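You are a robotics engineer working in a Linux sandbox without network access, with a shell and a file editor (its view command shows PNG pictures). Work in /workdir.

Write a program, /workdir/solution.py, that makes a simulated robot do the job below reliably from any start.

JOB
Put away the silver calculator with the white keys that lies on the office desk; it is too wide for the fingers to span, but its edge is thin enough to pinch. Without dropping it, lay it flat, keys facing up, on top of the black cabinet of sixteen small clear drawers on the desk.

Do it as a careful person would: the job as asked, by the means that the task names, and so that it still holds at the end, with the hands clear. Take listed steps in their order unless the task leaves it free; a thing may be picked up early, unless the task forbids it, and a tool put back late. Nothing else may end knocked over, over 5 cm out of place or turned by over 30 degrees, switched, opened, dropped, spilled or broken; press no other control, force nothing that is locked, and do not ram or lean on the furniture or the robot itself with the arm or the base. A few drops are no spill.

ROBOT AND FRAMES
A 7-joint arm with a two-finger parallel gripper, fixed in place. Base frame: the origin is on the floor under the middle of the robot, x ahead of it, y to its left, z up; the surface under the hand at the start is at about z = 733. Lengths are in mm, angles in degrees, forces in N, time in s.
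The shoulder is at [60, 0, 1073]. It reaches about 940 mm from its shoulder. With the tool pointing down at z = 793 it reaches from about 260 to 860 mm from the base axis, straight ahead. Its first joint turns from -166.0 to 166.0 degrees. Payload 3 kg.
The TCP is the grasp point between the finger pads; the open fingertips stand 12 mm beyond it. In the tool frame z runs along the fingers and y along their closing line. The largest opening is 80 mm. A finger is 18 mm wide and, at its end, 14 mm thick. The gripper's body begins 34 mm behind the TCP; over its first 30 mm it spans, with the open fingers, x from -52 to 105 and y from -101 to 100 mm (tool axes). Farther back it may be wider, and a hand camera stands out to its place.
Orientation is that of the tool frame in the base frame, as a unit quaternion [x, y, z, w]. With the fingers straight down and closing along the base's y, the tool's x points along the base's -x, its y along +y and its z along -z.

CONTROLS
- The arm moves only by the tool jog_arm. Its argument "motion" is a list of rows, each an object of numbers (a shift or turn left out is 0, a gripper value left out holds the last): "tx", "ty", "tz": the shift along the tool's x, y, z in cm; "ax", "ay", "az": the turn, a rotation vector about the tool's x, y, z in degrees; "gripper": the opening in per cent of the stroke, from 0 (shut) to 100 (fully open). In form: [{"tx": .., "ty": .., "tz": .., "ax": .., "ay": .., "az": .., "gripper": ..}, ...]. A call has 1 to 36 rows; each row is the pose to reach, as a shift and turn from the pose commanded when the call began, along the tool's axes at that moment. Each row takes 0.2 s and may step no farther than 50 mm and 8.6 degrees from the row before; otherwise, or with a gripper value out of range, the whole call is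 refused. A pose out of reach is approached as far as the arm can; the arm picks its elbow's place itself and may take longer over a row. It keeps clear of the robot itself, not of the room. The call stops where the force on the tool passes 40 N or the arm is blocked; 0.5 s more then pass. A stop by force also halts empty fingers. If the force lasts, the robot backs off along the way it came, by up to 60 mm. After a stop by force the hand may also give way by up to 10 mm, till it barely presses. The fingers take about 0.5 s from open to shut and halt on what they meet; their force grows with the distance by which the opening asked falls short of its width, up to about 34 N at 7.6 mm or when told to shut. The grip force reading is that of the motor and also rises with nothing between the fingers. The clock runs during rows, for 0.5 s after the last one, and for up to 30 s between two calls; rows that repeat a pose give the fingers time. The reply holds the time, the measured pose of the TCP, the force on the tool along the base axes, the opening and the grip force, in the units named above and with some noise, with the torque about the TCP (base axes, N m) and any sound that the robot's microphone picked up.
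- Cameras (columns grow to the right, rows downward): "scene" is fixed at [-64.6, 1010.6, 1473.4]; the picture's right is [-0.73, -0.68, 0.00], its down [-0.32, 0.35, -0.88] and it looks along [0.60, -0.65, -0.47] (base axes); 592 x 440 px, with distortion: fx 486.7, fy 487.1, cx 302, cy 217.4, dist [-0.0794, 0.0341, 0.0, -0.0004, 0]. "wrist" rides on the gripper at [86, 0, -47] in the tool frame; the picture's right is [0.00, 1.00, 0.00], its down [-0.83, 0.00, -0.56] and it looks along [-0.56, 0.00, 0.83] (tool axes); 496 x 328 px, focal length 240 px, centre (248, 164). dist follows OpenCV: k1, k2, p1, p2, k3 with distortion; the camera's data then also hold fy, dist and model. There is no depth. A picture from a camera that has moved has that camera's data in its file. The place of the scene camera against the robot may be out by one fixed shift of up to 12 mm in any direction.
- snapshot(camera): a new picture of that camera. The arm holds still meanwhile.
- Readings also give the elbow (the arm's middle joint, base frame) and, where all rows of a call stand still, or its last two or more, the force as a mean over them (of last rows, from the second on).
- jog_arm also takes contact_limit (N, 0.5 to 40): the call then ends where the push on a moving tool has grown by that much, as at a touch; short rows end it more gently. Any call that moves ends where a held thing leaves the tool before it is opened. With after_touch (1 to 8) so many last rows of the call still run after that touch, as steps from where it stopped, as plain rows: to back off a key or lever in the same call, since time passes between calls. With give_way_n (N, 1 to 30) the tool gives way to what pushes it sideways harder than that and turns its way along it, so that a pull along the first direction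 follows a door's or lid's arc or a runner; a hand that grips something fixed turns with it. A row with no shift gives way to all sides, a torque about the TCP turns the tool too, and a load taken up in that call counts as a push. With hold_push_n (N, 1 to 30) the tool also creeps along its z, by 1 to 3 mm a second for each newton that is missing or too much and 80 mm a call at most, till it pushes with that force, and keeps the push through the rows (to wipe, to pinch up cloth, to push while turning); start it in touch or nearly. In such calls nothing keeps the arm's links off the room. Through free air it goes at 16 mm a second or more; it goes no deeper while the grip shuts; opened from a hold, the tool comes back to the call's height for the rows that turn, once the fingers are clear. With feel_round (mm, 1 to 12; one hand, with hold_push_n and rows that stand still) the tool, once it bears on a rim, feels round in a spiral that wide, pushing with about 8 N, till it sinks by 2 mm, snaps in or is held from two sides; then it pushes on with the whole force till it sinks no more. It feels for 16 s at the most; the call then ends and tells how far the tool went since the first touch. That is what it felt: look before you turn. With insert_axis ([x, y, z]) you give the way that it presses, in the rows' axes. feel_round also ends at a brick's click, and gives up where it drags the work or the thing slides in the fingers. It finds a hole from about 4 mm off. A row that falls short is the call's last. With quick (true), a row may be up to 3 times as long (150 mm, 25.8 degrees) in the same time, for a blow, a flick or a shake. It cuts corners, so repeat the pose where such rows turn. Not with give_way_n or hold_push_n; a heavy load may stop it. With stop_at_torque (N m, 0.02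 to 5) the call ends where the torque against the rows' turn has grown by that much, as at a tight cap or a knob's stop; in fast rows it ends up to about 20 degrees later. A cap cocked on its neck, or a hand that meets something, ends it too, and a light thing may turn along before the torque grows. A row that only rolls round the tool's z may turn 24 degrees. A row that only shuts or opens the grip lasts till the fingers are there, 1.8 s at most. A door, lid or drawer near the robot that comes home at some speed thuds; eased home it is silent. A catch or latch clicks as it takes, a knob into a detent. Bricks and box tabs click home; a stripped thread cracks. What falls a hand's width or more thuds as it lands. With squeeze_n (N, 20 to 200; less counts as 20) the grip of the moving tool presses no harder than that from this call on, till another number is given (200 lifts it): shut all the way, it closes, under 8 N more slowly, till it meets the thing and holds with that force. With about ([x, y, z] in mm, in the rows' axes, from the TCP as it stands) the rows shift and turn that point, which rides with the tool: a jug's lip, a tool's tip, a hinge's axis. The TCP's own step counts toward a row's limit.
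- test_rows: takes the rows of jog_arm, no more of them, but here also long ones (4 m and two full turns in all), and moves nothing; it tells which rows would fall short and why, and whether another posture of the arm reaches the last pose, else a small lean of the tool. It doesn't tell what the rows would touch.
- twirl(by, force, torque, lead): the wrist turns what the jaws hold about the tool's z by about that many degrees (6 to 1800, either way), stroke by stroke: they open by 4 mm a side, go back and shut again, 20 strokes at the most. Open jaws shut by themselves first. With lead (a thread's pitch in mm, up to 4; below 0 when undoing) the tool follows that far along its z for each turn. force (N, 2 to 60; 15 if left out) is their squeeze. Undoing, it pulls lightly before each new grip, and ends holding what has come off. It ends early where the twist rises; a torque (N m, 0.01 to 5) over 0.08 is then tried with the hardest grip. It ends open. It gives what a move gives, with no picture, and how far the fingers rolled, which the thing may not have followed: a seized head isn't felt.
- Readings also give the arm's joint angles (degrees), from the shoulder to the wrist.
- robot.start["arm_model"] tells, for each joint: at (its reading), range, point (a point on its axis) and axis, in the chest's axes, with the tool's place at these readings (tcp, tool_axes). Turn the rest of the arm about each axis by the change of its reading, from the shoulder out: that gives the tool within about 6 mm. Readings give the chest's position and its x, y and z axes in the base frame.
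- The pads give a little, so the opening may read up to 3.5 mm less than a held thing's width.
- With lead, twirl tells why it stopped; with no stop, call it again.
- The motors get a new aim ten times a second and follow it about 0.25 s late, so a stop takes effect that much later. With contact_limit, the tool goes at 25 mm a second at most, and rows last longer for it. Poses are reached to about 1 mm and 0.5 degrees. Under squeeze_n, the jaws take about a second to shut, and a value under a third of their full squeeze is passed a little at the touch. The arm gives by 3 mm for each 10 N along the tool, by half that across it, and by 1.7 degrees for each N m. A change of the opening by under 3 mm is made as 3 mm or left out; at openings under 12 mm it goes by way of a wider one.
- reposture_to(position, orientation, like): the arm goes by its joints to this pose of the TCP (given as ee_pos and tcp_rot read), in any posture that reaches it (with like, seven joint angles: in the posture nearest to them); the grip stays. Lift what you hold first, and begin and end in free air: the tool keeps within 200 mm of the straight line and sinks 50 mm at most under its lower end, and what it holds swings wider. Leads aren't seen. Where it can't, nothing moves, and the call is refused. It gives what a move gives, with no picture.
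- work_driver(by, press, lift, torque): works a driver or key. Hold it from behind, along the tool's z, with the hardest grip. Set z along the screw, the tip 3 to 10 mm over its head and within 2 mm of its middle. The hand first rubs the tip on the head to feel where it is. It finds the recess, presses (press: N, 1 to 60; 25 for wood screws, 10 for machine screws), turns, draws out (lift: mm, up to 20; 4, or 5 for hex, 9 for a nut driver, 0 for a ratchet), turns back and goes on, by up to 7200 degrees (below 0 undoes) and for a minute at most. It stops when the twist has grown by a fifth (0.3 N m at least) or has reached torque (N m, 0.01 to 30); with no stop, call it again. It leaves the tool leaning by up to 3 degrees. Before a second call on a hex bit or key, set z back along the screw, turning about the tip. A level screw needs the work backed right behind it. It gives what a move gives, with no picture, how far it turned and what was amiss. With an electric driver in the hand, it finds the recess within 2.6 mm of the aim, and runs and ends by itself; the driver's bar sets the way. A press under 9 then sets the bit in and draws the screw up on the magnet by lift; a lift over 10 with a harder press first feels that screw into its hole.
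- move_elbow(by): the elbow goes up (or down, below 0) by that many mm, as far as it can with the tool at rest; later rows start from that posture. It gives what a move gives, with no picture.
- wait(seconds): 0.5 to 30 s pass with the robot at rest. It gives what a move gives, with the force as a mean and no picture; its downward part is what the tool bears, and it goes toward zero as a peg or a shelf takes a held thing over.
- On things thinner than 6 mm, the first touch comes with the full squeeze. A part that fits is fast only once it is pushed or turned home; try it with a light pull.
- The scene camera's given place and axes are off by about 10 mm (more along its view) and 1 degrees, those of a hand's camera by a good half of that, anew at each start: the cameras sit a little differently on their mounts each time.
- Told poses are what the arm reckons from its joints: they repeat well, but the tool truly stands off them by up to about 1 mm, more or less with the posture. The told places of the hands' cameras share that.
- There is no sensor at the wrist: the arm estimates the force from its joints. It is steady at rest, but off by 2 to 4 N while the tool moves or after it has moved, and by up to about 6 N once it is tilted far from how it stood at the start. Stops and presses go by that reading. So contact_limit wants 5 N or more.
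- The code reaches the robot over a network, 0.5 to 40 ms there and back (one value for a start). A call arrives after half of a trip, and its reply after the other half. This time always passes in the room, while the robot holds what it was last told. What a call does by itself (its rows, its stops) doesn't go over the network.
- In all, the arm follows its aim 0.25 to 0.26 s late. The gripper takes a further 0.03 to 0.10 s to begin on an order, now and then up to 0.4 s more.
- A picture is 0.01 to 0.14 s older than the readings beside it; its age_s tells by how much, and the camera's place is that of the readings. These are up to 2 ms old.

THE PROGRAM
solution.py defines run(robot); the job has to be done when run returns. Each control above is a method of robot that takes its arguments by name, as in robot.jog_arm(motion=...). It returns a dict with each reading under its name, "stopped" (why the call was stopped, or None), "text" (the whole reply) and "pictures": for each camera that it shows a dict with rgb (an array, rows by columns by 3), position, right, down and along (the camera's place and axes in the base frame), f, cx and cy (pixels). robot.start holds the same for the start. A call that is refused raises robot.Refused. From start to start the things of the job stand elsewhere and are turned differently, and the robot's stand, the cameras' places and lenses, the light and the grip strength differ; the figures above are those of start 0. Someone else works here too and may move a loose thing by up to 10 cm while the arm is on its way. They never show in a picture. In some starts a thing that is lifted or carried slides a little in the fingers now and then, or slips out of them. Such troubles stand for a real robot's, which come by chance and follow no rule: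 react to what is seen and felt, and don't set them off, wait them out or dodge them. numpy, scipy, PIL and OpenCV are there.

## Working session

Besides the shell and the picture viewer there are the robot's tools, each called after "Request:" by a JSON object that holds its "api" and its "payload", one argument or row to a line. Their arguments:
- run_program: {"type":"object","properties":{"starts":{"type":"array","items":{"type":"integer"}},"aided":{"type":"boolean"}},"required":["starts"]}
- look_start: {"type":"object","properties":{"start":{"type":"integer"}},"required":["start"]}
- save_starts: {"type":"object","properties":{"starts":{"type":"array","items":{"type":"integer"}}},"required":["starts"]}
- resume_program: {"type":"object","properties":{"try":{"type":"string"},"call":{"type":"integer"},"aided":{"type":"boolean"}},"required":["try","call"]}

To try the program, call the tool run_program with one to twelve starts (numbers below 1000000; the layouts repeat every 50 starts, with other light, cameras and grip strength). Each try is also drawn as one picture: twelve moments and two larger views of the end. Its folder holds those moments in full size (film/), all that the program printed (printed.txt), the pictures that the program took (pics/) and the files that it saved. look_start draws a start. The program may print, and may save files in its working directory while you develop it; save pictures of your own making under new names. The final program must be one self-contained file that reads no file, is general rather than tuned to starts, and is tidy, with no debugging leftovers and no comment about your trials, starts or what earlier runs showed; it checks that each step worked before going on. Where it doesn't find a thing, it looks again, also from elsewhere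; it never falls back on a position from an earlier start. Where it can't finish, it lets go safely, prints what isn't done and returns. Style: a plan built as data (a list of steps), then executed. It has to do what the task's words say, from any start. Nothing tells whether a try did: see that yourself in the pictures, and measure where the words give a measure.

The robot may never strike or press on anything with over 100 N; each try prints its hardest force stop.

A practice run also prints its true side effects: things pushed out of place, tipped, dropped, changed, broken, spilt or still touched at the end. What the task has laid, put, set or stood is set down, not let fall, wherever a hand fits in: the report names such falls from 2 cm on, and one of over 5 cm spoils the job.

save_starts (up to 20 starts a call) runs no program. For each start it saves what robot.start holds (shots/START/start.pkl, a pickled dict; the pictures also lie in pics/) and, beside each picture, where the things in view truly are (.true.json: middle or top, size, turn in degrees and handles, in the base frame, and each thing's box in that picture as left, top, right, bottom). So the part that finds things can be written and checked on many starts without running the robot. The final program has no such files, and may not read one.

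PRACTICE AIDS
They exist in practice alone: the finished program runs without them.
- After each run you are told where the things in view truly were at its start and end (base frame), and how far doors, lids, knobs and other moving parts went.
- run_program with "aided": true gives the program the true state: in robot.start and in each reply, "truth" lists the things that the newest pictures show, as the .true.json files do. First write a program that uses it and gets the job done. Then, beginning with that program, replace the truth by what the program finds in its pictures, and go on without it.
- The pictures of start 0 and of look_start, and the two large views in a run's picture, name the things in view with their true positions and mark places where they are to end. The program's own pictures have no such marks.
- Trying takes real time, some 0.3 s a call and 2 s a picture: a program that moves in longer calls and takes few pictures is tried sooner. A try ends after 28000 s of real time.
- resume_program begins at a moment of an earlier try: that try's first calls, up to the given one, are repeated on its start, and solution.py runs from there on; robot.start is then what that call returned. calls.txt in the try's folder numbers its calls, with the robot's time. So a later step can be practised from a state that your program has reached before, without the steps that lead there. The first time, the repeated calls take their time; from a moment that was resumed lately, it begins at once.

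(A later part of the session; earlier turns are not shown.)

View /tmp/m_scene1.png

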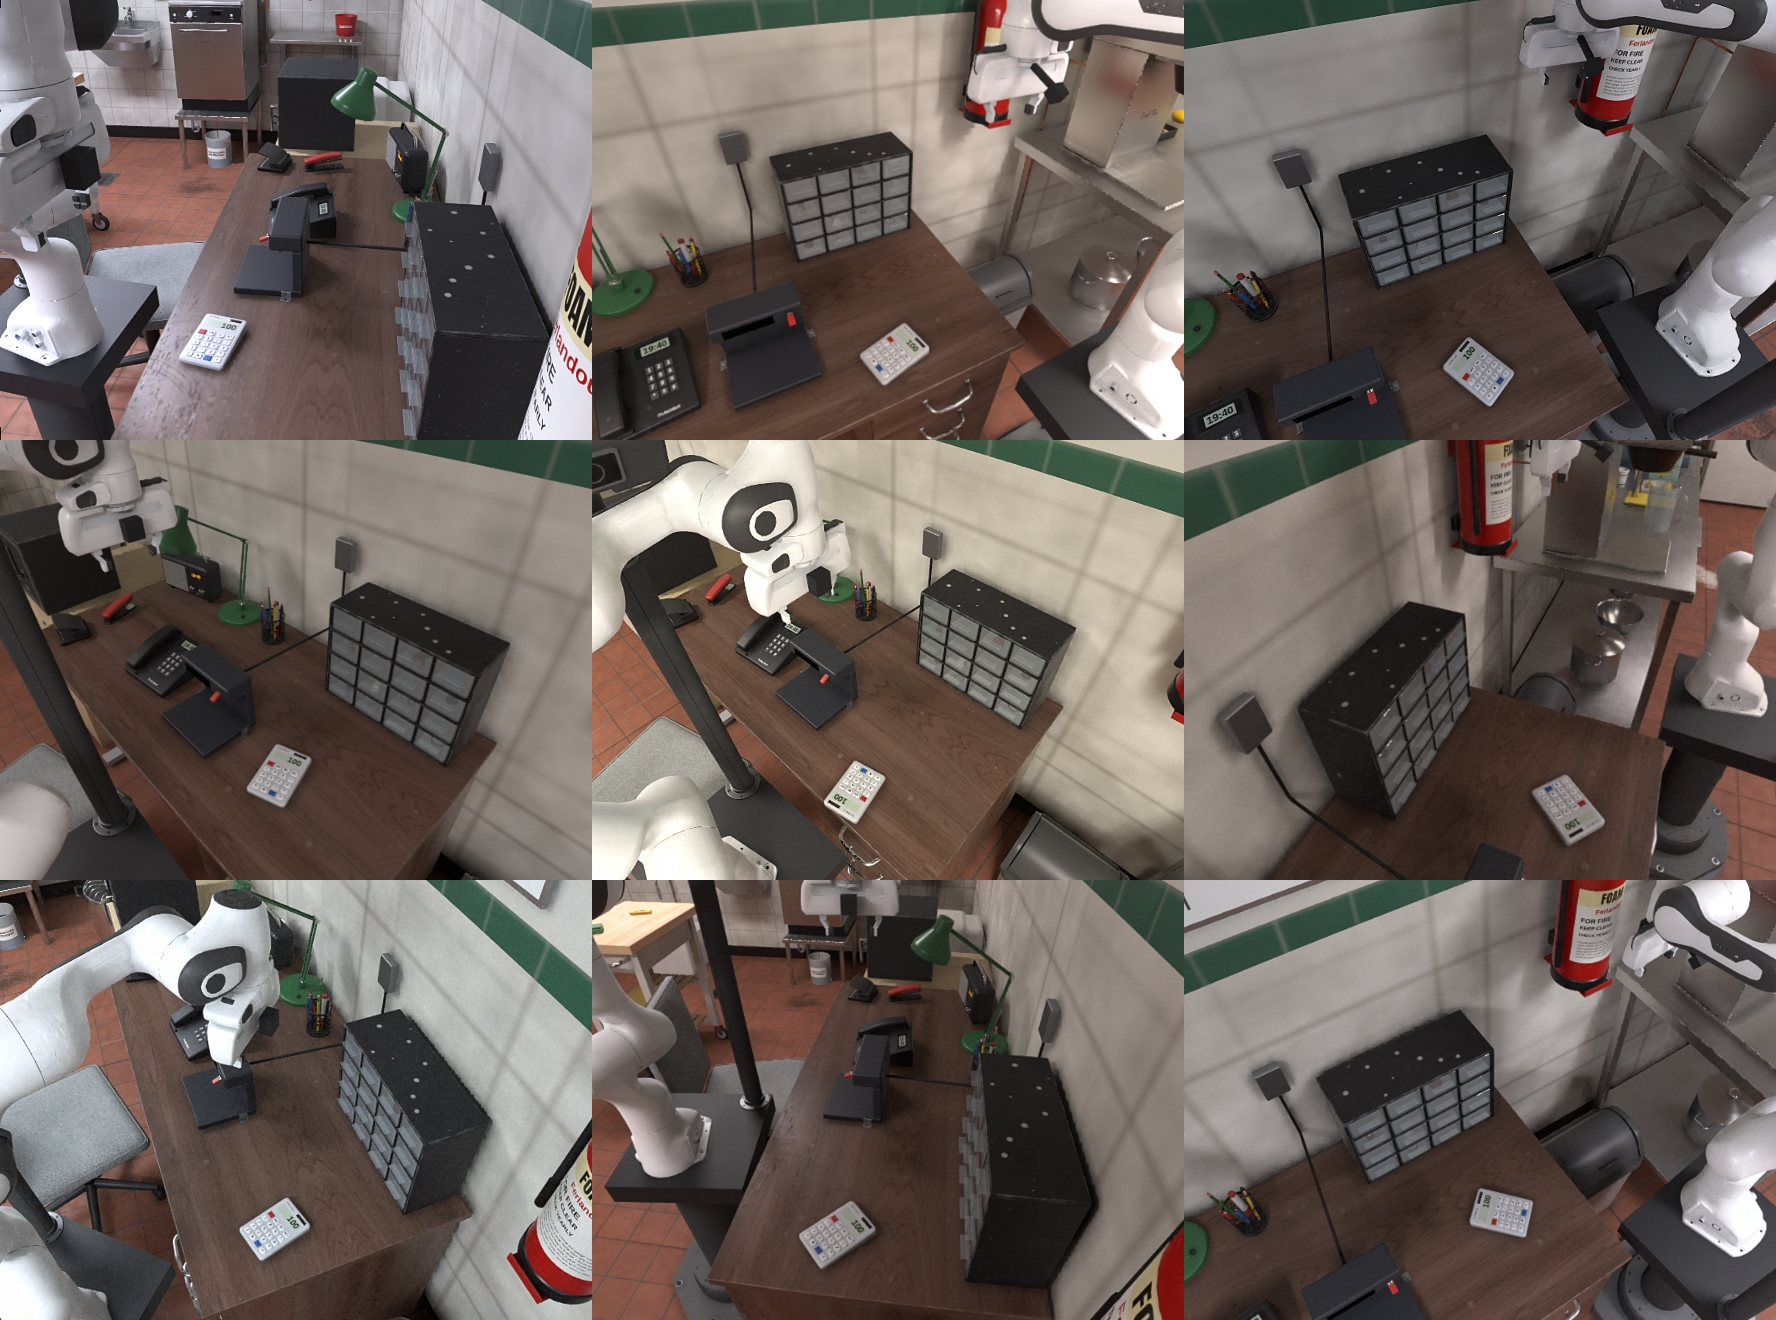

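View /tmp/m_wrist1.png

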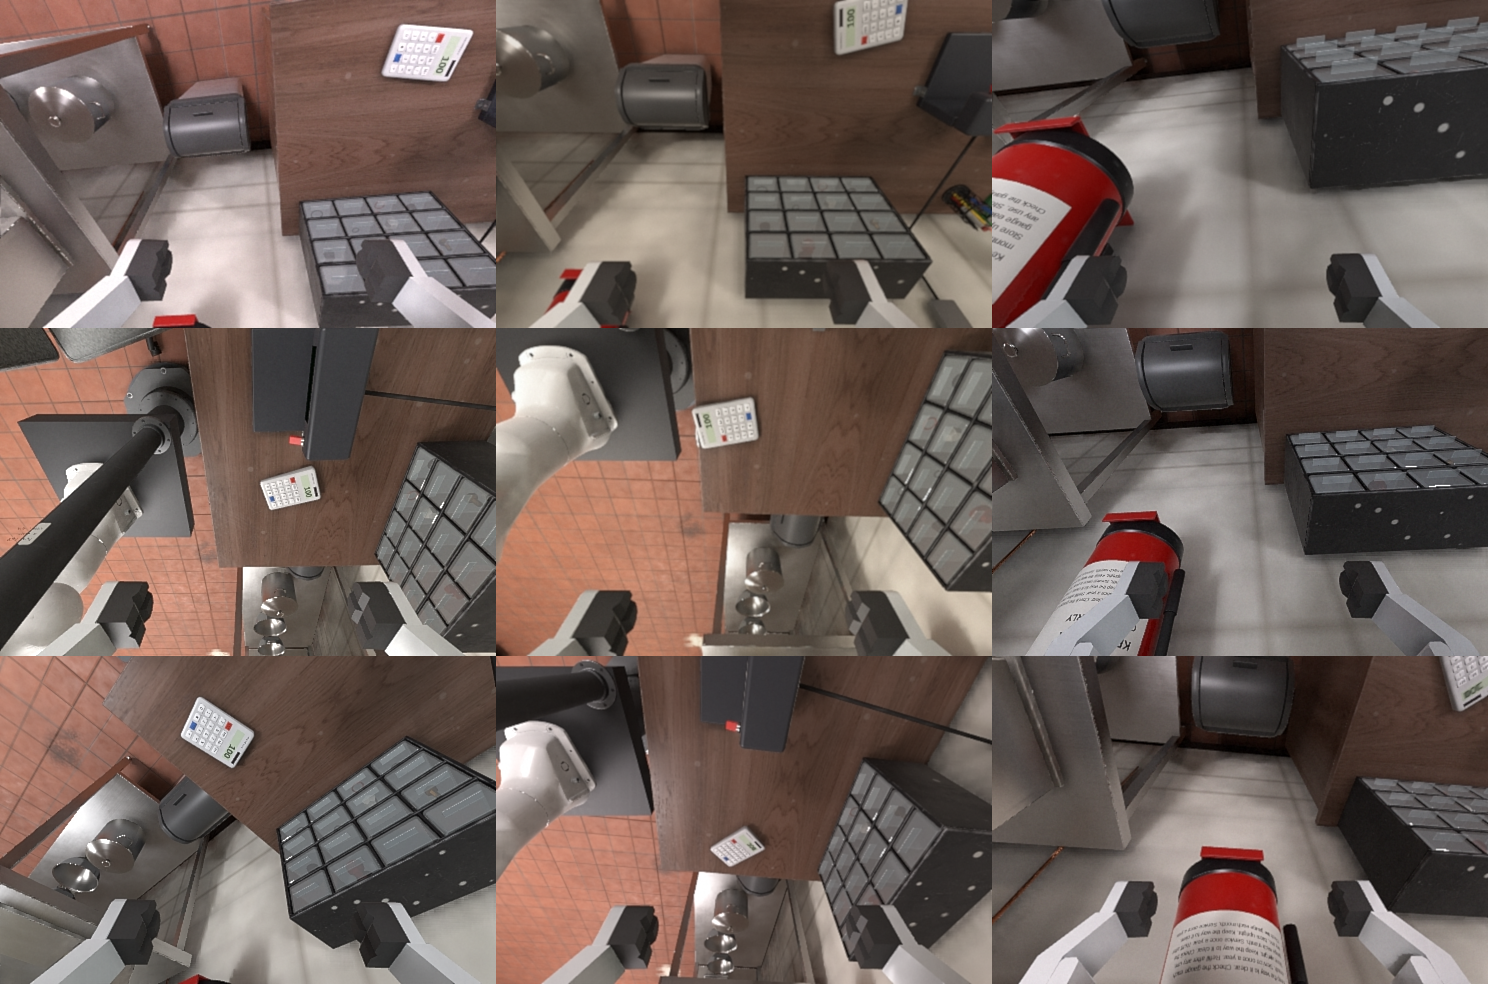

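```bash
cd /workdir; mkdir -p dev; cat > dev/common.py <<'E'
import pickle,json,numpy as np,cv2
from scipy.spatial.transform import Rotation as R
def load(i):
    d=pickle.load(open(f'/workdir/shots/{i}/start.pkl','rb'))
    th={}
    for c in ['scene','wrist']:
        for t in json.load(open(f'/workdir/shots/{i}/pics/000_{c}.true.json'))['things']: th[t['name']]=t
    return d,th
def proj(p,P):
    P=np.asarray(P,float)-p['position']
    z=P@np.asarray(p['along']);x=P@np.asarray(p['right'])/z;y=P@np.asarray(p['down'])/z
    if p.get('dist') is not None:
        k1,k2,p1,p2,k3=p['dist'];r2=x*x+y*y;g=1+k1*r2+k2*r2*r2+k3*r2**3
        x,y=x*g+2*p1*x*y+p2*(r2+2*x*x),y*g+p1*(r2+2*y*y)+2*p2*x*y
    u=p['f']*x+p['cx'];v=p.get('fy',p['f'])*y+p['cy']
    u=np.where(z>1,u,-1e4)
    return np.stack([u,v],-1)
def cabframe(th):
    k=th['spares cabinet top'];a=np.radians(k['yaw'])
    M=np.array([[np.cos(a),-np.sin(a),0],[np.sin(a),np.cos(a),0],[0,0,1]])
    o=np.array(k['top'])-[0,0,300]
    return M,o
E
cat > /tmp/t.py <<'E'
import sys;sys.path.insert(0,'dev')
from common import *
ims=[]
for i in range(35):
    d,th=load(i);M,o=cabframe(th);c=th['calculator']
    sw=th.get('bill lamp switch')
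    print(i,'base',np.round(M.T@(-o))[:2],'shoulder',np.round(M.T@([60,0,0]-o))[:2],'heading',-th['spares cabinet top']['yaw'],'calc',np.round(M.T@(c['centre']-o)),(c['yaw']-th['spares cabinet top']['yaw']+180)%360-180,'sw',sw and np.round(M.T@(sw['centre']-o)), 'fe' ,th.get('fire extinguisher') and (np.round(M.T@(th['fire extinguisher']['centre']-o)),th['fire extinguisher']['size']))
    xs=np.arange(-700,800,3.);ys=np.arange(200,-1100,-3.)
    X,Y=np.meshgrid(xs,ys);P=np.stack([X,Y,0*X],-1)@M.T+o
    if i in(0,1,4,11,12,13,15,17,18,21,23,28):
        p=d['pictures']['scene'];uv=proj(p,P).astype(np.float32)
        im=cv2.remap(p['rgb'],uv[...,0],uv[...,1],cv2.INTER_LINEAR)
        for g in range(-1000,900,100):
            u=int((g+700)/3);v=int((200-g)/3)
            col=(0,255,0) if g==0 else (0,110,110)
            cv2.line(im,(u,0),(u,1000),col);cv2.line(im,(0,v),(1000,v),col)
        cv2.putText(im,str(i),(5,20),0,.7,(255,255,0),2)
        ims.append(im)
m=np.vstack([np.hstack(ims[k:k+4]) for k in (0,4,8)])
cv2.imwrite('/tmp/top.png',m[...,::-1])
E
python3 /tmp/t.py
```

```text
0 base [ 496. -666.] shoulder [ 502. -606.] heading 84.0 calc [ 137. -312.   10.] 136.0 sw [-271. -403.  146.] fe None
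1 base [ -41. -889.] shoulder [  18. -883.] heading 6.0 calc [ -51. -500.   10.] -58.0 sw None fe None
2 base [  63. -895.] shoulder [ 102. -849.] heading 50.0 calc [  14. -341.   10.] -119.0 sw [-273. -400.  146.] fe None
3 base [  23. -929.] shoulder [  27. -870.] heading 87.0 calc [ 124. -532.   10.] -114.0 sw None fe None
4 base [ -75. -881.] shoulder [ -16. -874.] heading 6.0 calc [  55. -462.   10.] 55.0 sw [-272. -402.  146.] fe None
5 base [ -82. -876.] shoulder [ -22. -878.] heading -2.0 calc [  98. -542.   10.] 98.0 sw None fe None
6 base [ -97. -887.] shoulder [ -37. -881.] heading 6.0 calc [  38. -393.   10.] 76.0 sw None fe None
7 base [ -51. -899.] shoulder [ -48. -839.] heading 87.0 calc [ -87. -549.   10.] -63.0 sw None fe None
8 base [ 531. -761.] shoulder [ 571. -716.] heading 48.0 calc [  86. -284.   10.] -93.0 sw None fe (array([520.,  15., 579.]), [198.0, 166.0, 507.0])
9 base [ -50. -865.] shoulder [ -43. -805.] heading 84.0 calc [ -59. -483.   10.] 80.0 sw None fe None
10 base [ 398. -841.] shoulder [ 397. -781.] heading 91.0 calc [ -56. -497.   10.] -76.0 sw None fe None
11 base [ 507. -575.] shoulder [ 513. -515.] heading 84.0 calc [ -39. -399.   10.] 27.0 sw None fe (array([521.,   8., 579.]), [198.0, 166.0, 507.0])
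12 base [ -86. -889.] shoulder [ -26. -891.] heading -2.0 calc [ -76. -380.   10.] 17.0 sw [-273. -401.  146.] fe None
13 base [ -81. -886.] shoulder [ -21. -884.] heading 2.0 calc [ -26. -534.   10.] -168.0 sw [-269. -403.  147.] fe None
14 base [ 492. -774.] shoulder [ 496. -714.] heading 86.0 calc [ -29. -419.    9.] 140.0 sw None fe (array([521.,   8., 579.]), [198.0, 166.0, 507.0])
15 base [ 162. -907.] shoulder [ 203. -863.] heading 46.0 calc [ 120. -387.   10.] 14.0 sw None fe None
16 base [ -98. -851.] shoulder [ -38. -844.] heading 7.0 calc [ 127. -359.   10.] 45.0 sw [-268. -404.  146.] fe None
17 base [ 521. -670.] shoulder [ 516. -610.] heading 95.0 calc [  51. -339.   10.] 43.0 sw None fe (array([520.,   9., 579.]), [198.0, 166.0, 507.0])
18 base [ 483. -729.] shoulder [ 489. -669.] heading 85.0 calc [ -99. -537.   10.] -139.0 sw None fe (array([521.,   8., 579.]), [198.0, 166.0, 507.0])
19 base [ -54. -875.] shoulder [ -57. -815.] heading 92.0 calc [ 162. -478.   10.] 131.0 sw [-267. -405.  146.] fe None
20 base [ -63. -879.] shoulder [  -3. -877.] heading 2.0 calc [ 190. -515.   10.] 158.0 sw None fe None
21 base [ 518. -664.] shoulder [ 510. -604.] heading 97.0 calc [   2. -353.   10.] 136.0 sw None fe None
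22 base [ -47. -887.] shoulder [  13. -886.] heading 1.0 calc [ 152. -488.   10.] 139.0 sw [-268. -404.  146.] fe None
23 base [ -64. -892.] shoulder [ -24. -847.] heading 48.0 calc [ 177. -524.   10.] -116.0 sw None fe None
24 base [ -66. -858.] shoulder [  -6. -854.] heading 4.0 calc [ 128. -510.   10.] 160.0 sw [-268. -404.  146.] fe None
25 base [ -14. -878.] shoulder [  46. -874.] heading 4.0 calc [ 109. -270.   10.] -123.0 sw None fe None
26 base [ 521. -772.] shoulder [ 520. -712.] heading 91.0 calc [ 119. -266.   10.] -59.0 sw None fe None
27 base [ 325. -842.] shoulder [ 319. -782.] heading 95.0 calc [ -42. -364.   10.] 144.0 sw [-269. -403.  146.] fe None
28 base [ -55. -886.] shoulder [   5. -882.] heading 4.0 calc [ 112. -365.   10.] -44.0 sw None fe None
29 base [-102. -885.] shoulder [ -42. -883.] heading 2.0 calc [ -22. -390.   10.] -146.0 sw None fe None
30 base [ 537. -723.] shoulder [ 540. -663.] heading 87.0 calc [ 136. -367.   10.] 82.0 sw None fe (array([520.,  14., 580.]), [198.0, 166.0, 507.0])
31 base [ -59. -854.] shoulder [   1. -859.] heading -5.0 calc [  36. -412.   10.] 10.0 sw [-267. -405.  146.] fe None
32 base [ -56. -919.] shoulder [ -14. -876.] heading 46.0 calc [ 168. -361.   10.] 102.0 sw None fe None
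33 base [ -51. -880.] shoulder [   9. -875.] heading 5.0 calc [ -50. -485.    9.] 157.0 sw None fe None
34 base [ 130. -854.] shoulder [ 129. -794.] heading 91.0 calc [ -27. -385.   10.] -3.0 sw None fe None
```

View /tmp/top.png

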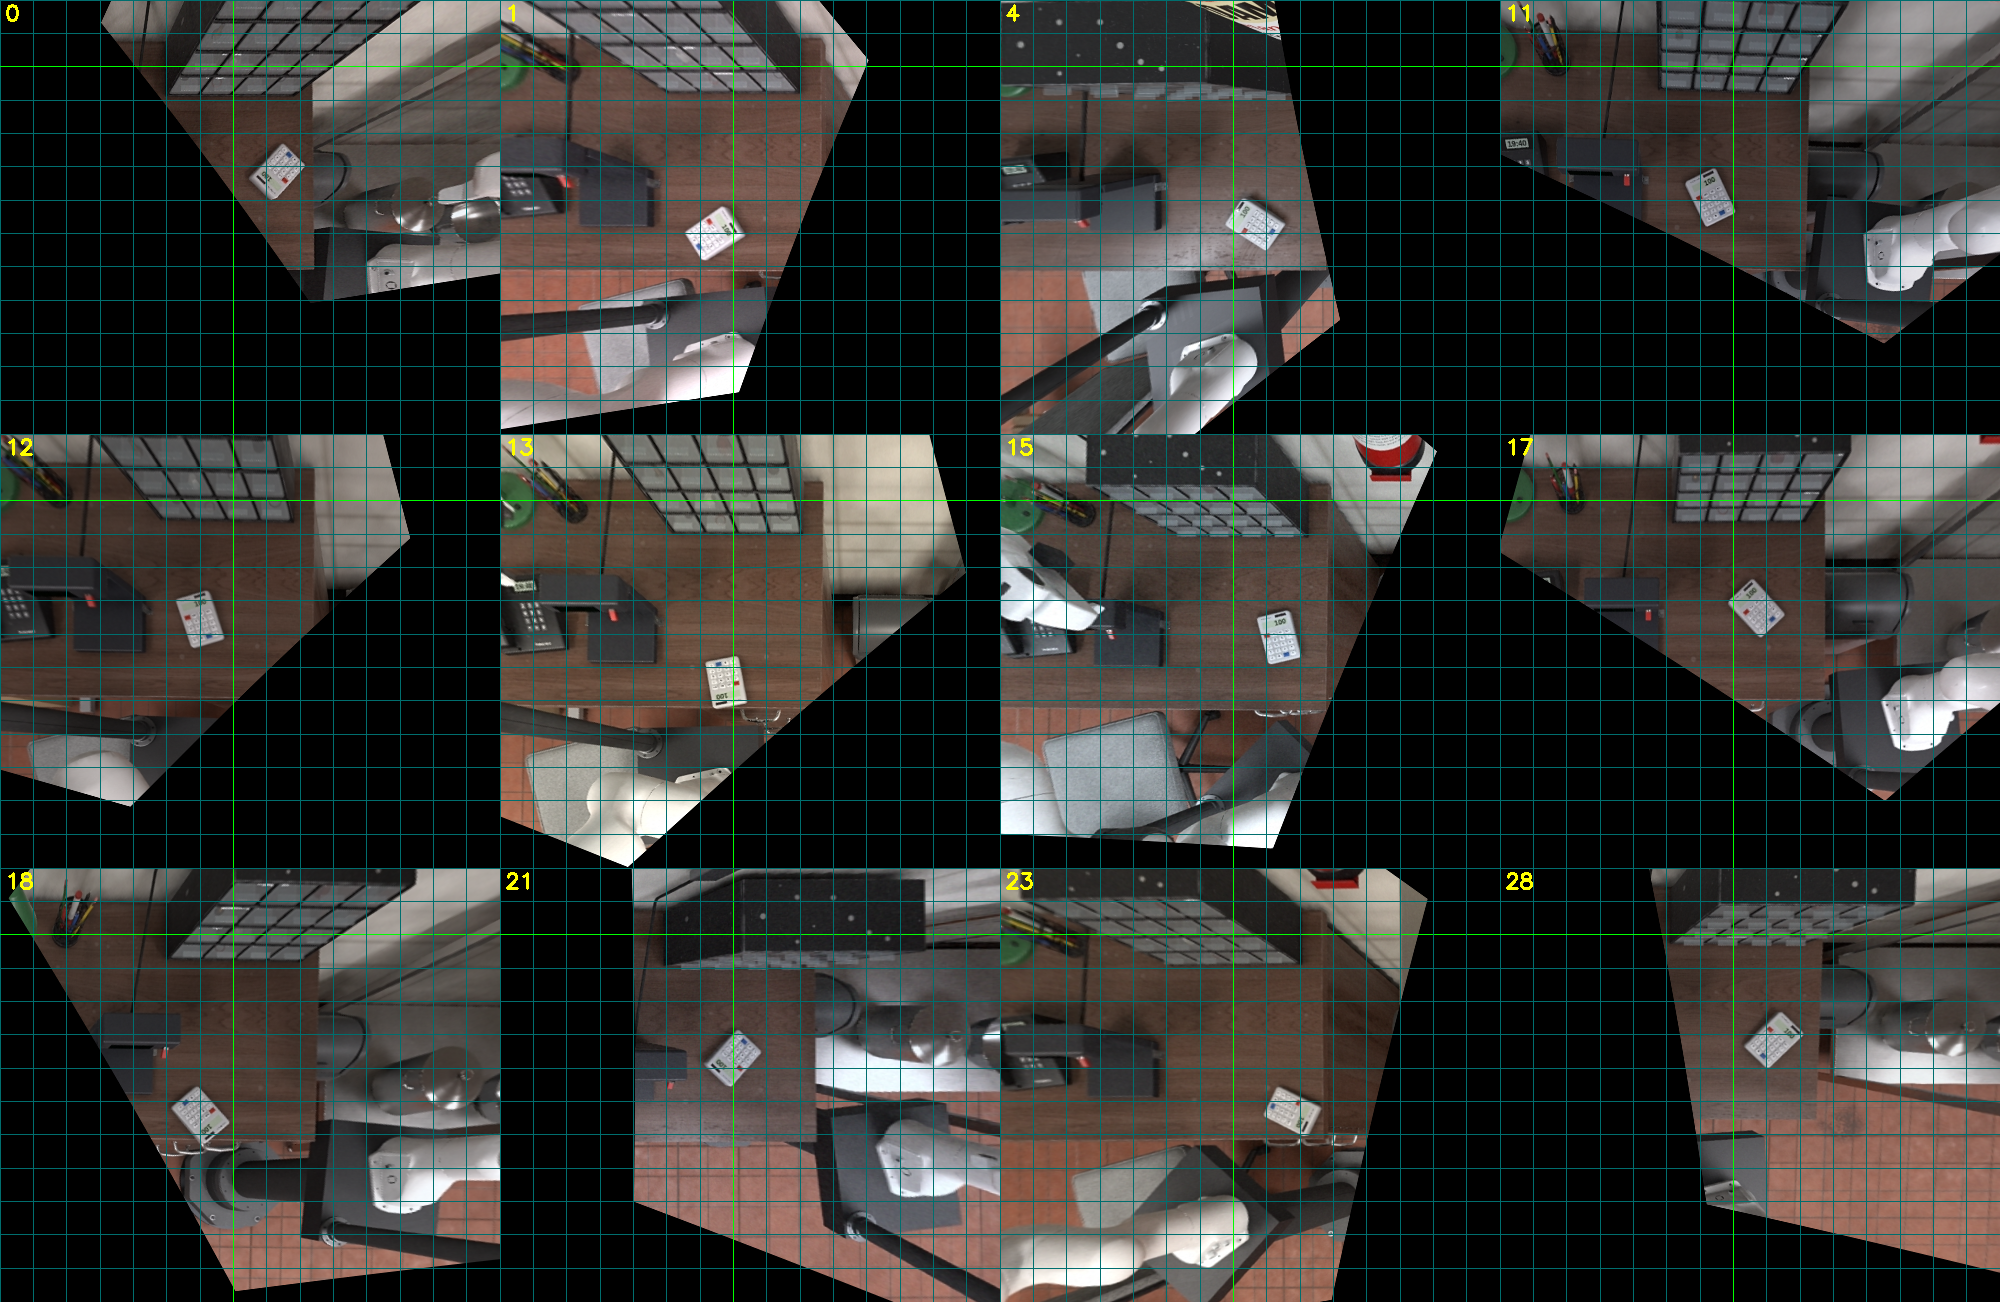

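```bash
cd /workdir; cat > dev/base.py <<'E'
import numpy as np, pickle
from scipy.spatial.transform import Rotation as Rot
def rz(a): return Rot.from_euler('z',a,degrees=True).as_matrix()
DOWN=np.diag([-1.,1,-1])
def down(yaw,tilt=0): return rz(yaw)@DOWN@Rot.from_euler('y',tilt,degrees=True).as_matrix()
class Arm:
    def __init__(s,robot): s.r=robot; s.last=robot.start; s.pics=[]
    @property
    def p(s): return np.array(s.last['ee_pos'],float)
    @property
    def R(s): return Rot.from_quat(s.last['tcp_rot']).as_matrix()
    def show(s,tag):
        l=s.last;print(tag,l['time'],l['ee_pos'],'F',l['wrist_force'],'T',l['torque'],'op',l['opening'],l['finger_force'],'q',l['joint angles'],l['stopped'])
    def move(s,p=None,R=None,step=35,turn=7,grip=None,hold=0,**kw):
        p=s.p if p is None else np.array(p,float); R=s.R if R is None else R
        while True:
            d=s.R.T@(p-s.p); w=Rot.from_matrix(s.R.T@R).as_rotvec(degrees=True)
            n=int(max(1,np.ceil(np.linalg.norm(d)/step),np.ceil(np.linalg.norm(w)/turn)))
            rows=[]
            for k in list(range(1,n+1))+[n]*hold:
                r=dict(zip(['tx','ty','tz','ax','ay','az'],map(float,np.r_[d/10,w]*k/n)))
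                if grip is not None:r['gripper']=grip
                rows.append(r)
            s.last=s.r.jog_arm(motion=rows[:36],**kw)
            if n<=36 or s.last['stopped']: return s.last
    def snap(s,cam='wrist'):
        r=s.r.snapshot(camera=cam); s.pics.append(dict(r)); return r
    def save(s): pickle.dump(s.pics,open('snaps.pkl','wb'))
def truth(r): return {t['name']:t for t in r['truth']}
E
cat dev/base.py > solution.py; cat >> solution.py <<'E'
def run(robot):
    a=Arm(robot);th=truth(robot.start)
    c=np.array(th['calculator']['centre']);cy=th['calculator']['yaw'];k=th['spares cabinet top']
    M=rz(k['yaw']);o=np.array(k['top'])-[0,0,300]
    def view(t,yaw,tilt,dist):
        R=down(yaw,tilt);al=R@[-.56,0,.83]
        a.move(t-al*dist-R@[86,0,-47],R,hold=1);a.show('view');r=a.snap();return r
    az=np.degrees(np.arctan2(c[1],c[0]-60))
    r=view(c,az,20,480);print(r.keys(),r['text'])
    view(c,az,34,300)
    view(c,az,34,170)
    view(c,az,0,200)
    view(c,az-60,0,200)
    view(c,az+60,0,200)
    view(c,az,-25,200)
    t=o+M@[0,-420,0]
    a.move(t+[0,0,100],down(az),grip=0)
    a.move(t+[0,0,25],down(az),hold=2);a.show('above')
    r=a.move(t+[0,0,0],step=1.5,contact_limit=5);a.show('touch');print(r['text'])
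    a.last=robot.wait(seconds=.5);a.show('wait')
    a.move(t+[0,0,80],grip=60)
    a.move(c+[0,0,70],down(cy));a.move(c+[0,0,35],down(cy),hold=2);a.show('above');a.snap()
    r=a.move(c+[0,0,10],step=1.5,contact_limit=5);a.show('touch');print(r['text'])
    a.snap()
    r=a.move(a.p+M@[-100,-100,0],step=10,hold_push_n=8);a.show('drag');print(r['text'])
    print(truth(a.snap())['calculator'])
    r=a.move(a.p,rz(44)@a.R,turn=4,hold_push_n=8);a.show('turn');print(r['text'])
    print(truth(a.snap())['calculator'])
    a.move(a.p+[0,0,100]);print(truth(a.snap())['calculator'])
    a.save()
E
```

```text
(no output)
```

Request:
{"api": "run_program", "payload": {
  "starts": [0],
  "aided": true
}}

```text
start 0: the program ran to its end; ended at 40 s after 30 calls; force stops 0; side effects: none; picture: runs/004_start0/film.png
truly, at the start (base frame, mm): calculator middle [314.0, 394.0, 743.0], turned 52.0 degrees; spares cabinet top top [610.0, 563.0, 1033.0], turned -84.0 degrees; bill lamp switch middle [181.0, 790.0, 879.0], turned to -25.0 degrees (shut -25.0, open 25.0)
truly, at the end (base frame, mm): calculator middle [200.0, 466.0, 743.0], turned 65.0 degrees; spares cabinet top top [610.0, 563.0, 1033.0], turned -84.0 degrees; star nozzle middle [559.0, 607.0, 825.0], turned -30.0 degrees; spare knob middle [569.0, 511.0, 975.0], turned -108.0 degrees; red sealing ring middle [559.0, 607.0, 746.0], turned 5.0 degrees; third third spares cabinet drawer middle [610.0, 515.0, 834.0], slid to 0.0 (shut 0.0, open 125.0); second third spares cabinet drawer middle [610.0, 515.0, 907.0], slid to 0.0 (shut 0.0, open 125.0); hose fitting middle [548.0, 703.0, 904.0], turned -23.0 degrees; third second spares cabinet drawer middle [600.0, 611.0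, 834.0], slid to 0.0 (shut 0.0, open 125.0); bottom third spares cabinet drawer middle [610.0, 515.0, 761.0], slid to 0.0 (shut 0.0, open 125.0); second second spares cabinet drawer middle [600.0, 611.0, 907.0], slid to 0.0 (shut 0.0, open 125.0); third right spares cabinet drawer middle [620.0, 418.0, 834.0], slid to 0.0 (shut 0.0, open 125.0); second right spares cabinet drawer middle [620.0, 418.0, 907.0], slid to 0.0 (shut 0.0, open 125.0); top third spares cabinet drawer middle [610.0, 515.0, 980.0], slid to 0.0 (shut 0.0, open 125.0); bottom second spares cabinet drawer middle [600.0, 611.0, 761.0], slid to 0.0 (shut 0.0, open 125.0); bottom right spares cabinet drawer middle [620.0, 418.0, 761.0], slid to 0.0 (shut 0.0, open 125.0)
truly, parts that move: bill lamp switch turns from -25 (shut) to 25 (open) degrees: -25 at the start, -25 to -25 on the way, -25 at the end; top right spares cabinet drawer slides from 0 (shut) to 125 (open) mm: 0 at the start, 0 to 0 on the way, 0 at the end; top third spares cabinet drawer slides from 0 (shut) to 125 (open) mm: 0 at the start, 0 to 0 on the way, 0 at the end; second right spares cabinet drawer slides from 0 (shut) to 125 (open) mm: 0 at the start, 0 to 0 on the way, 0 at the end; second third spares cabinet drawer slides from 0 (shut) to 125 (open) mm: 0 at the start, 0 to 0 on the way, 0 at the end; top second spares cabinet drawer slides from 0 (shut) to 125 (open) mm: 0 at the start, 0 to 0 on the way, 0 at the end; third right spares cabinet drawer slides from 0 (shut) to 125 (open) mm: 0 at the start, 0 to 0 on the way, 0 at the end; third third spares cabinet drawer slides from 0 (shut) to 125 (open) mm: 0 at the start, 0 to 0 on the way, 0 at the end
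0.8, 2.2] T [0.05, -0.23, 0.01] op 47.6 0.0 q [110.5, 35.0, -45.3, 136.9, 56.3, 29.2, -34.0] None
touch 32.7 [314.3, 394.4, 763.3] F [-2.1, 0.0, 3.3] T [0.11, -0.3, -0.08] op 47.6 0.0 q [108.0, 36.9, -42.5, 135.8, 58.7, 28.2, -35.7] stopped in row 12: the force on the tool changed by as much as was asked; the commanded pose now lies on the row's line, as far along as the tool got
time: 32.7
ee_pos: [314.3, 394.4, 763.3]
tcp_rot: [-0.438, 0.899, -0.003, -0.002]
wrist_force: [-2.1, 0.0, 3.3]
torque: [0.11, -0.3, -0.08]
opening: 47.6
finger_force: 0.0
joint angles: [108.0, 36.9, -42.5, 135.8, 58.7, 28.2, -35.7]
elbow: [38.9, 244.1, 1288.9]
joints allow a turn about the tool's z of: [160.0, -260.0]
chest position: [0.2, -0.2, 1073.1]
chest axes: [[1.0, 0.0, 0.0], [0.0, 1.0, 0.0], [0.0, 0.0, 1.0]]
stopped in row 12: the force on the tool changed by as much as was asked; the commanded pose now lies on the row's line, as far along as the tool got
drag 36.2 [205.3, 483.7, 762.8] F [1.6, -2.2, 7.8] T [0.54, 0.01, 0.05] op 47.3 0.0 q [118.5, 38.5, -39.2, 129.9, 53.7, 29.6, -15.9] None
time: 36.2
ee_pos: [205.3, 483.7, 762.8]
tcp_rot: [-0.438, 0.899, 0.001, -0.002]
wrist_force: [1.6, -2.2, 7.8]
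torque: [0.54, 0.01, 0.05]
opening: 47.3
finger_force: 0.0
joint angles: [118.5, 38.5, -39.2, 129.9, 53.7, 29.6, -15.9]
elbow: [-12.1, 242.1, 1281.0]
joints allow a turn about the tool's z of: [80.0, -270.0]
chest position: [0.2, -0.3, 1073.1]
chest axes: [[1.0, 0.0, 0.0], [0.0, 1.0, 0.0001], [0.0, -0.0001, 1.0]]
{'name': 'calculator', 'centre': [207.0, 481.0, 742.0], 'size': [100.0, 145.0, 20.0], 'yaw': 52.0, 'tilt': 0, 'foot_top_z': [732.0, 752.0]}
turn 38.9 [204.6, 484.2, 762.6] F [-1.2, 2.6, 7.4] T [0.19, 0.05, 0.04] op 47.6 0.1 q [109.5, 34.5, -30.8, 130.8, 43.0, 25.6, -52.9] None
time: 38.9
ee_pos: [204.6, 484.2, 762.6]
tcp_rot: [0.743, -0.67, 0.001, 0.005]
wrist_force: [-1.2, 2.6, 7.4]
torque: [0.19, 0.05, 0.04]
opening: 47.6
finger_force: 0.1
joint angles: [109.5, 34.5, -30.8, 130.8, 43.0, 25.6, -52.9]
elbow: [21.0, 237.8, 1293.0]
joints allow a turn about the tool's z of: [130.0, -230.0]
chest position: [0.2, -0.3, 1073.1]
chest axes: [[1.0, 0.0, 0.0], [0.0, 1.0, 0.0001], [0.0, -0.0001, 1.0]]
{'name': 'calculator', 'centre': [200.0, 467.0, 742.0], 'size': [100.0, 145.0, 20.0], 'yaw': 65.0, 'tilt': 0, 'foot_top_z': [732.0, 752.0]}
{'name': 'calculator', 'centre': [200.0, 466.0, 743.0], 'size': [100.0, 145.0, 20.0], 'yaw': 65.0, 'tilt': 0, 'foot_top_z': [733.0, 753.0]}
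```

```bash
cd /workdir; ls runs/004_start0 runs/004_start0/pics | head -50; grep -E '^(view|above|touch|wait|dict)' runs/004_start0/printed.txt | cut -c1-260; cat > dev/mont.py <<'E'
import sys,cv2,numpy as np
out,cols,sc=sys.argv[1],int(sys.argv[2]),float(sys.argv[3])
ims=[cv2.resize(cv2.imread(f),None,fx=sc,fy=sc,interpolation=cv2.INTER_CUBIC if sc>1 else cv2.INTER_AREA) for f in sys.argv[4:]]
h=max(i.shape[0] for i in ims);w=max(i.shape[1] for i in ims)
m=np.zeros((h*((len(ims)+cols-1)//cols),w*cols,3),np.uint8)
for k,i in enumerate(ims): m[k//cols*h:k//cols*h+i.shape[0],k%cols*w:k%cols*w+i.shape[1]]=i
cv2.imwrite(out,m)
E
python3 dev/mont.py /tmp/a.png 3 1.2 $(ls runs/004_start0/pics/*wrist.png | tail -n 12| head -9)
```

```text
runs/004_start0:
calls.txt
film
film.png
pics
printed.txt
snaps.pkl
solution.py

runs/004_start0/pics:
000_scene.json
000_scene.png
000_wrist.json
000_wrist.png
002_wrist.json
002_wrist.png
004_wrist.json
004_wrist.png
007_wrist.json
007_wrist.png
009_wrist.json
009_wrist.png
011_wrist.json
011_wrist.png
014_wrist.json
014_wrist.png
016_wrist.json
016_wrist.png
026_wrist.json
026_wrist.png
029_wrist.json
029_wrist.png
031_wrist.json
031_wrist.png
034_wrist.json
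034_wrist.png
036_wrist.json
036_wrist.png
view 2.5 [286.3, 350.5, 1135.8] F [-2.4, 1.4, 2.2] T [-0.04, -0.49, 0.1] op 80.1 0.0 q [70.2, -12.4, -11.9, 119.9, -2.1, 92.2, 2.0] None
dict_keys(['stopped', 'text', 'taken', 'truth', 'pictures']) taken
view 4.5 [337.3, 432.5, 956.5] F [-1.2, -0.3, 2.4] T [0.05, -0.32, 0.11] op 80.1 0.1 q [70.4, 22.9, -14.7, 103.4, 4.5, 88.3, -3.6] None
view 6.0 [337.9, 430.8, 826.0] F [-0.3, -0.4, 1.4] T [0.1, -0.18, 0.03] op 80.1 0.1 q [69.6, 35.1, -13.7, 105.6, 7.5, 74.6, -5.6] None
view 7.7 [300.5, 372.5, 861.9] F [-2.0, -0.7, 1.6] T [0.19, -0.35, 0.12] op 80.1 0.2 q [73.5, 6.1, -15.7, 148.4, 3.1, 25.7, -1.9] None
view 10.2 [287.6, 395.5, 862.3] F [-0.6, -1.4, 1.3] T [0.39, -0.2, -0.07] op 80.1 0.0 q [78.6, 7.8, -17.7, 146.0, 5.0, 26.6, 59.2] None
view 14.6 [326.3, 370.6, 862.1] F [-1.0, -0.3, 0.9] T [0.1, -0.18, 0.04] op 80.1 0.0 q [63.9, 7.6, -9.2, 145.7, 3.1, 27.1, -65.0] None
view 17.5 [273.9, 332.2, 838.9] F [0.0, 0.2, 2.4] T [0.05, -0.08, 0.02] op 80.1 0.0 q [84.4, 10.8, -19.5, 144.6, 153.2, -0.2, -144.5] None
above 22.0 [192.1, 519.3, 758.3] F [-3.2, 0.1, 0.4] T [-0.01, -0.5, 0.01] op 0.0 25.1 q [120.5, 43.2, -40.4, 123.6, 54.8, 33.1, -18.4] None
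touch 24.7 [191.7, 520.0, 744.9] F [-2.0, 1.0, 2.8] T [0.03, -0.29, 0.13] op 0.0 25.1 q [119.0, 44.7, -38.5, 122.6, 56.0, 32.2, -19.1] stopped in row 11: the force on the tool changed by as much as was asked; the commanded pose now lies on the row's line, as f
wait 25.8 [191.7, 520.1, 744.9] F [-1.9, 1.3, 2.4] T [0.04, -0.29, 0.13] op 0.0 25.6 q [119.0, 44.7, -38.5, 122.6, 56.0, 32.2, -19.1] None
above 29.6 [313.1, 394.4, 777.5] F [-1.3, 0.8, 2.2] T [0.05, -0.23, 0.01] op 47.6 0.0 q [110.5, 35.0, -45.3, 136.9, 56.3, 29.2, -34.0] None
touch 32.7 [314.3, 394.4, 763.3] F [-2.1, 0.0, 3.3] T [0.11, -0.3, -0.08] op 47.6 0.0 q [108.0, 36.9, -42.5, 135.8, 58.7, 28.2, -35.7] stopped in row 12: the force on the tool changed by as much as was asked; the commanded pose now lies on the row's line, as f
```

View /tmp/a.png

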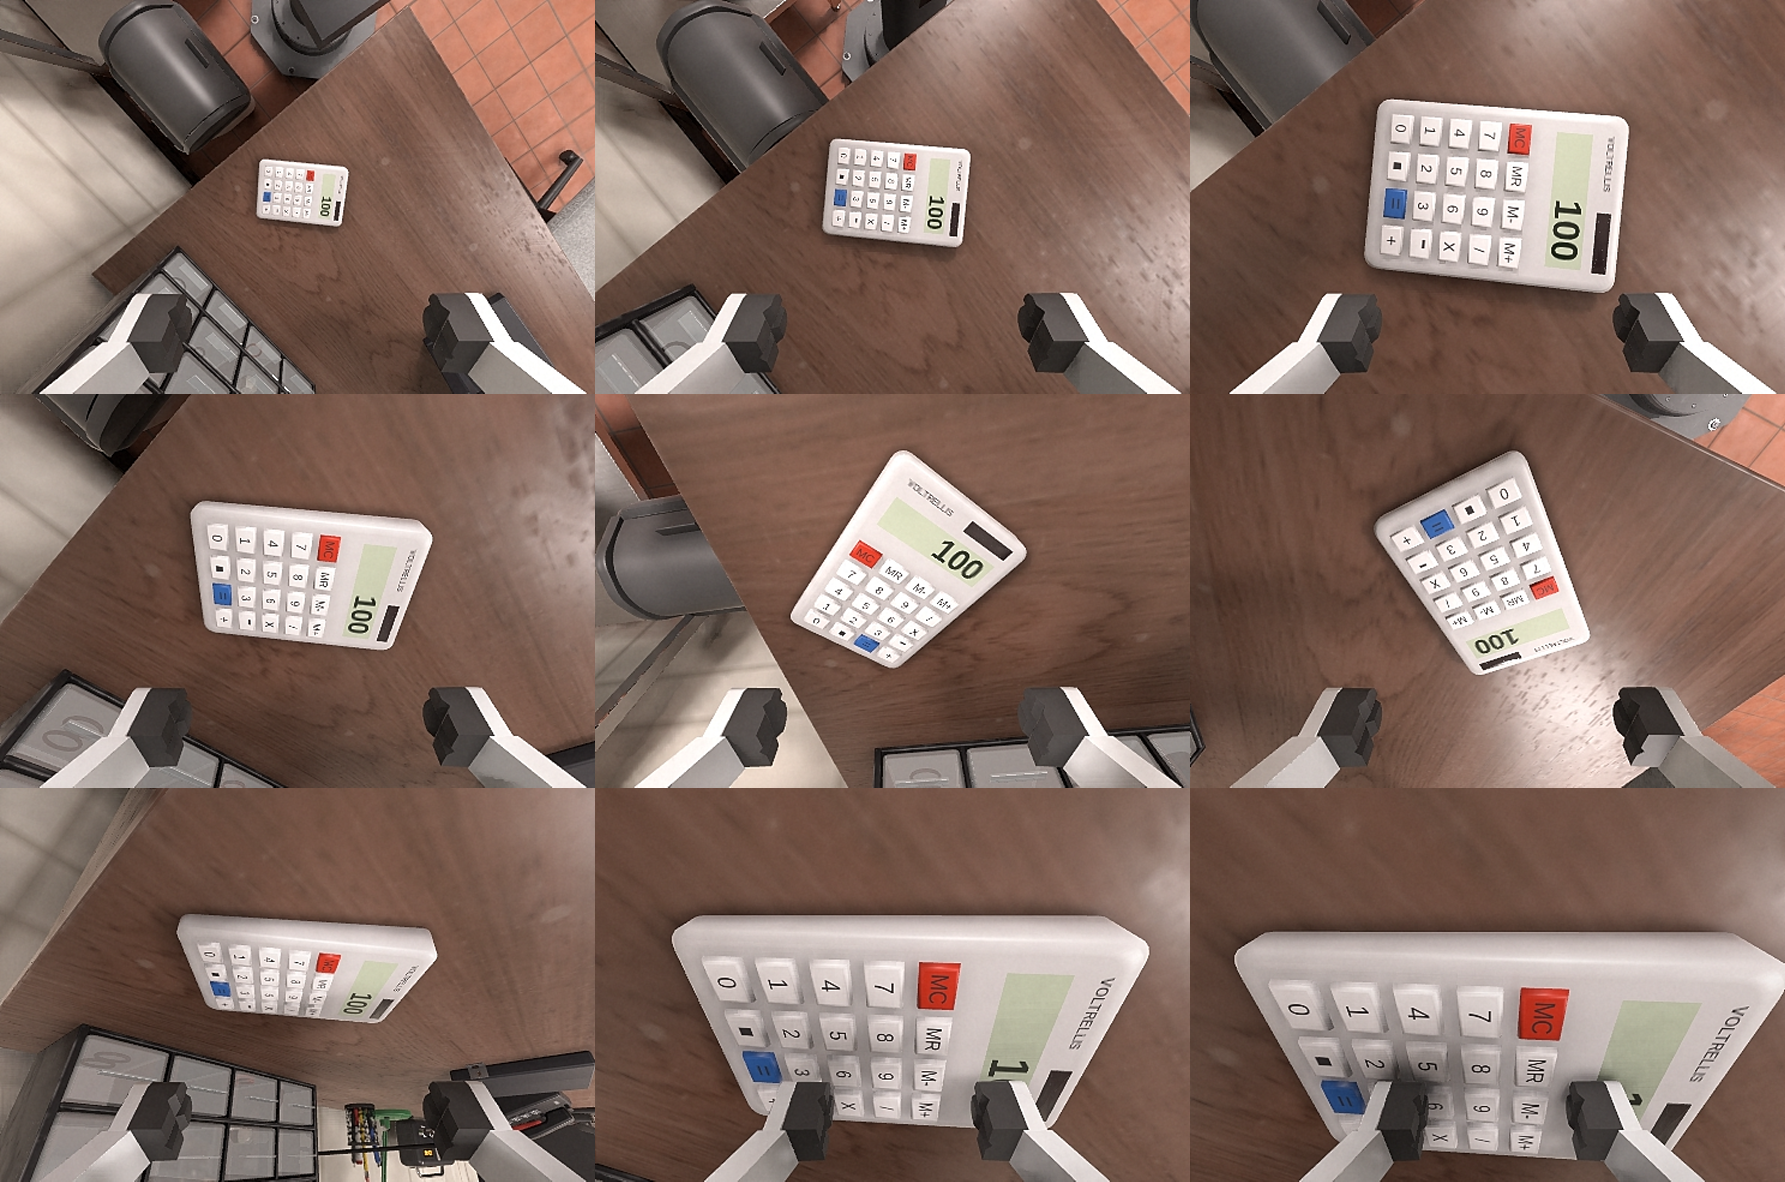

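```bash
cd /workdir; cat > /tmp/t.py <<'E'
import sys;sys.path.insert(0,'dev')
from common import *
sift=cv2.SIFT_create(contrastThreshold=0.02)
V=[]
def rays(p,uv):
    K=np.array([[p['f'],0,p['cx']],[0,p.get('fy',p['f']),p['cy']],[0,0,1]])
    xy=cv2.undistortPoints(np.asarray(uv,float).reshape(-1,1,2),K,np.array(p.get('dist',np.zeros(5)),float)).reshape(-1,2)
    d=xy[:,:1]*p['right']+xy[:,1:]*p['down']+p['along'];return d/np.linalg.norm(d,axis=1)[:,None]
for i in range(35):
    d,th=load(i);M,o=cabframe(th)
    for c in('scene','wrist'):
        p=d['pictures'][c];k,de=sift.detectAndCompute(cv2.cvtColor(p['rgb'],cv2.COLOR_RGB2GRAY),None)
        uv=np.array([q.pt for q in k]);V.append((M.T@(p['position']-o),rays(p,uv)@M,de,p['rgb'][uv[:,1].astype(int),uv[:,0].astype(int)]))
bf=cv2.BFMatcher();P=[]
for i in range(len(V)):
  for j in range(i):
    a,b=V[i],V[j]
    if not 120<np.linalg.norm(a[0]-b[0])<700: continue
    for m,n in bf.knnMatch(a[2],b[2],k=2):
        if m.distance>.7*n.distance: continue
        u,v=a[1][m.queryIdx],b[1][m.trainIdx]
        if u@v>np.cos(.17):continue
        s=np.linalg.lstsq(np.c_[u,-v],b[0]-a[0],rcond=None)[0];p,q=a[0]+s[0]*u,b[0]+s[1]*v
        if min(s)>200 and np.linalg.norm(p-q)<20:P.append((p+q)/2)
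P=np.array(P);print(len(P))
ims=[]
for lo,hi in[(-400,-120),(-120,60),(60,250),(250,900)]:
    im=np.full((600,700,3),255,np.uint8)
    for g in range(-1600,1300,100):
        u=int((g+900)/3);v=int((200-g)/3);col=(0,200,0) if g==0 else (150,150,150) if g%500==0 else (220,220,220)
        cv2.line(im,(u,0),(u,1000),col);cv2.line(im,(0,v),(1000,v),col)
    cv2.rectangle(im,(0,40),(385,270),(0,0,0))
    for p in P[(P[:,2]>lo)&(P[:,2]<hi)]:
        t=(p[2]-lo)/(hi-lo);cv2.circle(im,(int((p[0]+900)/3),int((200-p[1])/3)),1,(255*(1-t),0,255*t),-1)
    cv2.putText(im,f'{lo}..{hi}',(5,20),0,.7,(0,0,0),2);ims.append(im)
cv2.imwrite('/tmp/a.png',np.vstack([np.hstack(ims[:2]),np.hstack(ims[2:])]))
ims=[]
for i,c in[(1,'wrist'),(5,'wrist'),(6,'wrist'),(8,'wrist'),(2,'scene'),(3,'scene'),(10,'scene'),(14,'wrist')]:
    d,th=load(i);M,o=cabframe(th)
    X,Y=np.meshgrid(np.arange(0,1200,3.),np.arange(200,-1000,-3.));Q=np.stack([X,Y,0*X+150],-1)@M.T+o
    p=d['pictures'][c];uv=proj(p,Q).astype(np.float32);im=cv2.remap(p['rgb'],uv[...,0],uv[...,1],cv2.INTER_LINEAR)
    for g in range(-1000,1200,100):
        u=int(g/3);v=int((200-g)/3);col=(0,255,0) if g%500==0 else (0,110,110)
        cv2.line(im,(u,0),(u,1000),col);cv2.line(im,(0,v),(1000,v),col)
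    ims.append(im)
cv2.imwrite('/tmp/b.png',np.vstack([np.hstack(ims[:4]),np.hstack(ims[4:])])[...,::-1])
E
python3 /tmp/t.py
```

```text
6444
```

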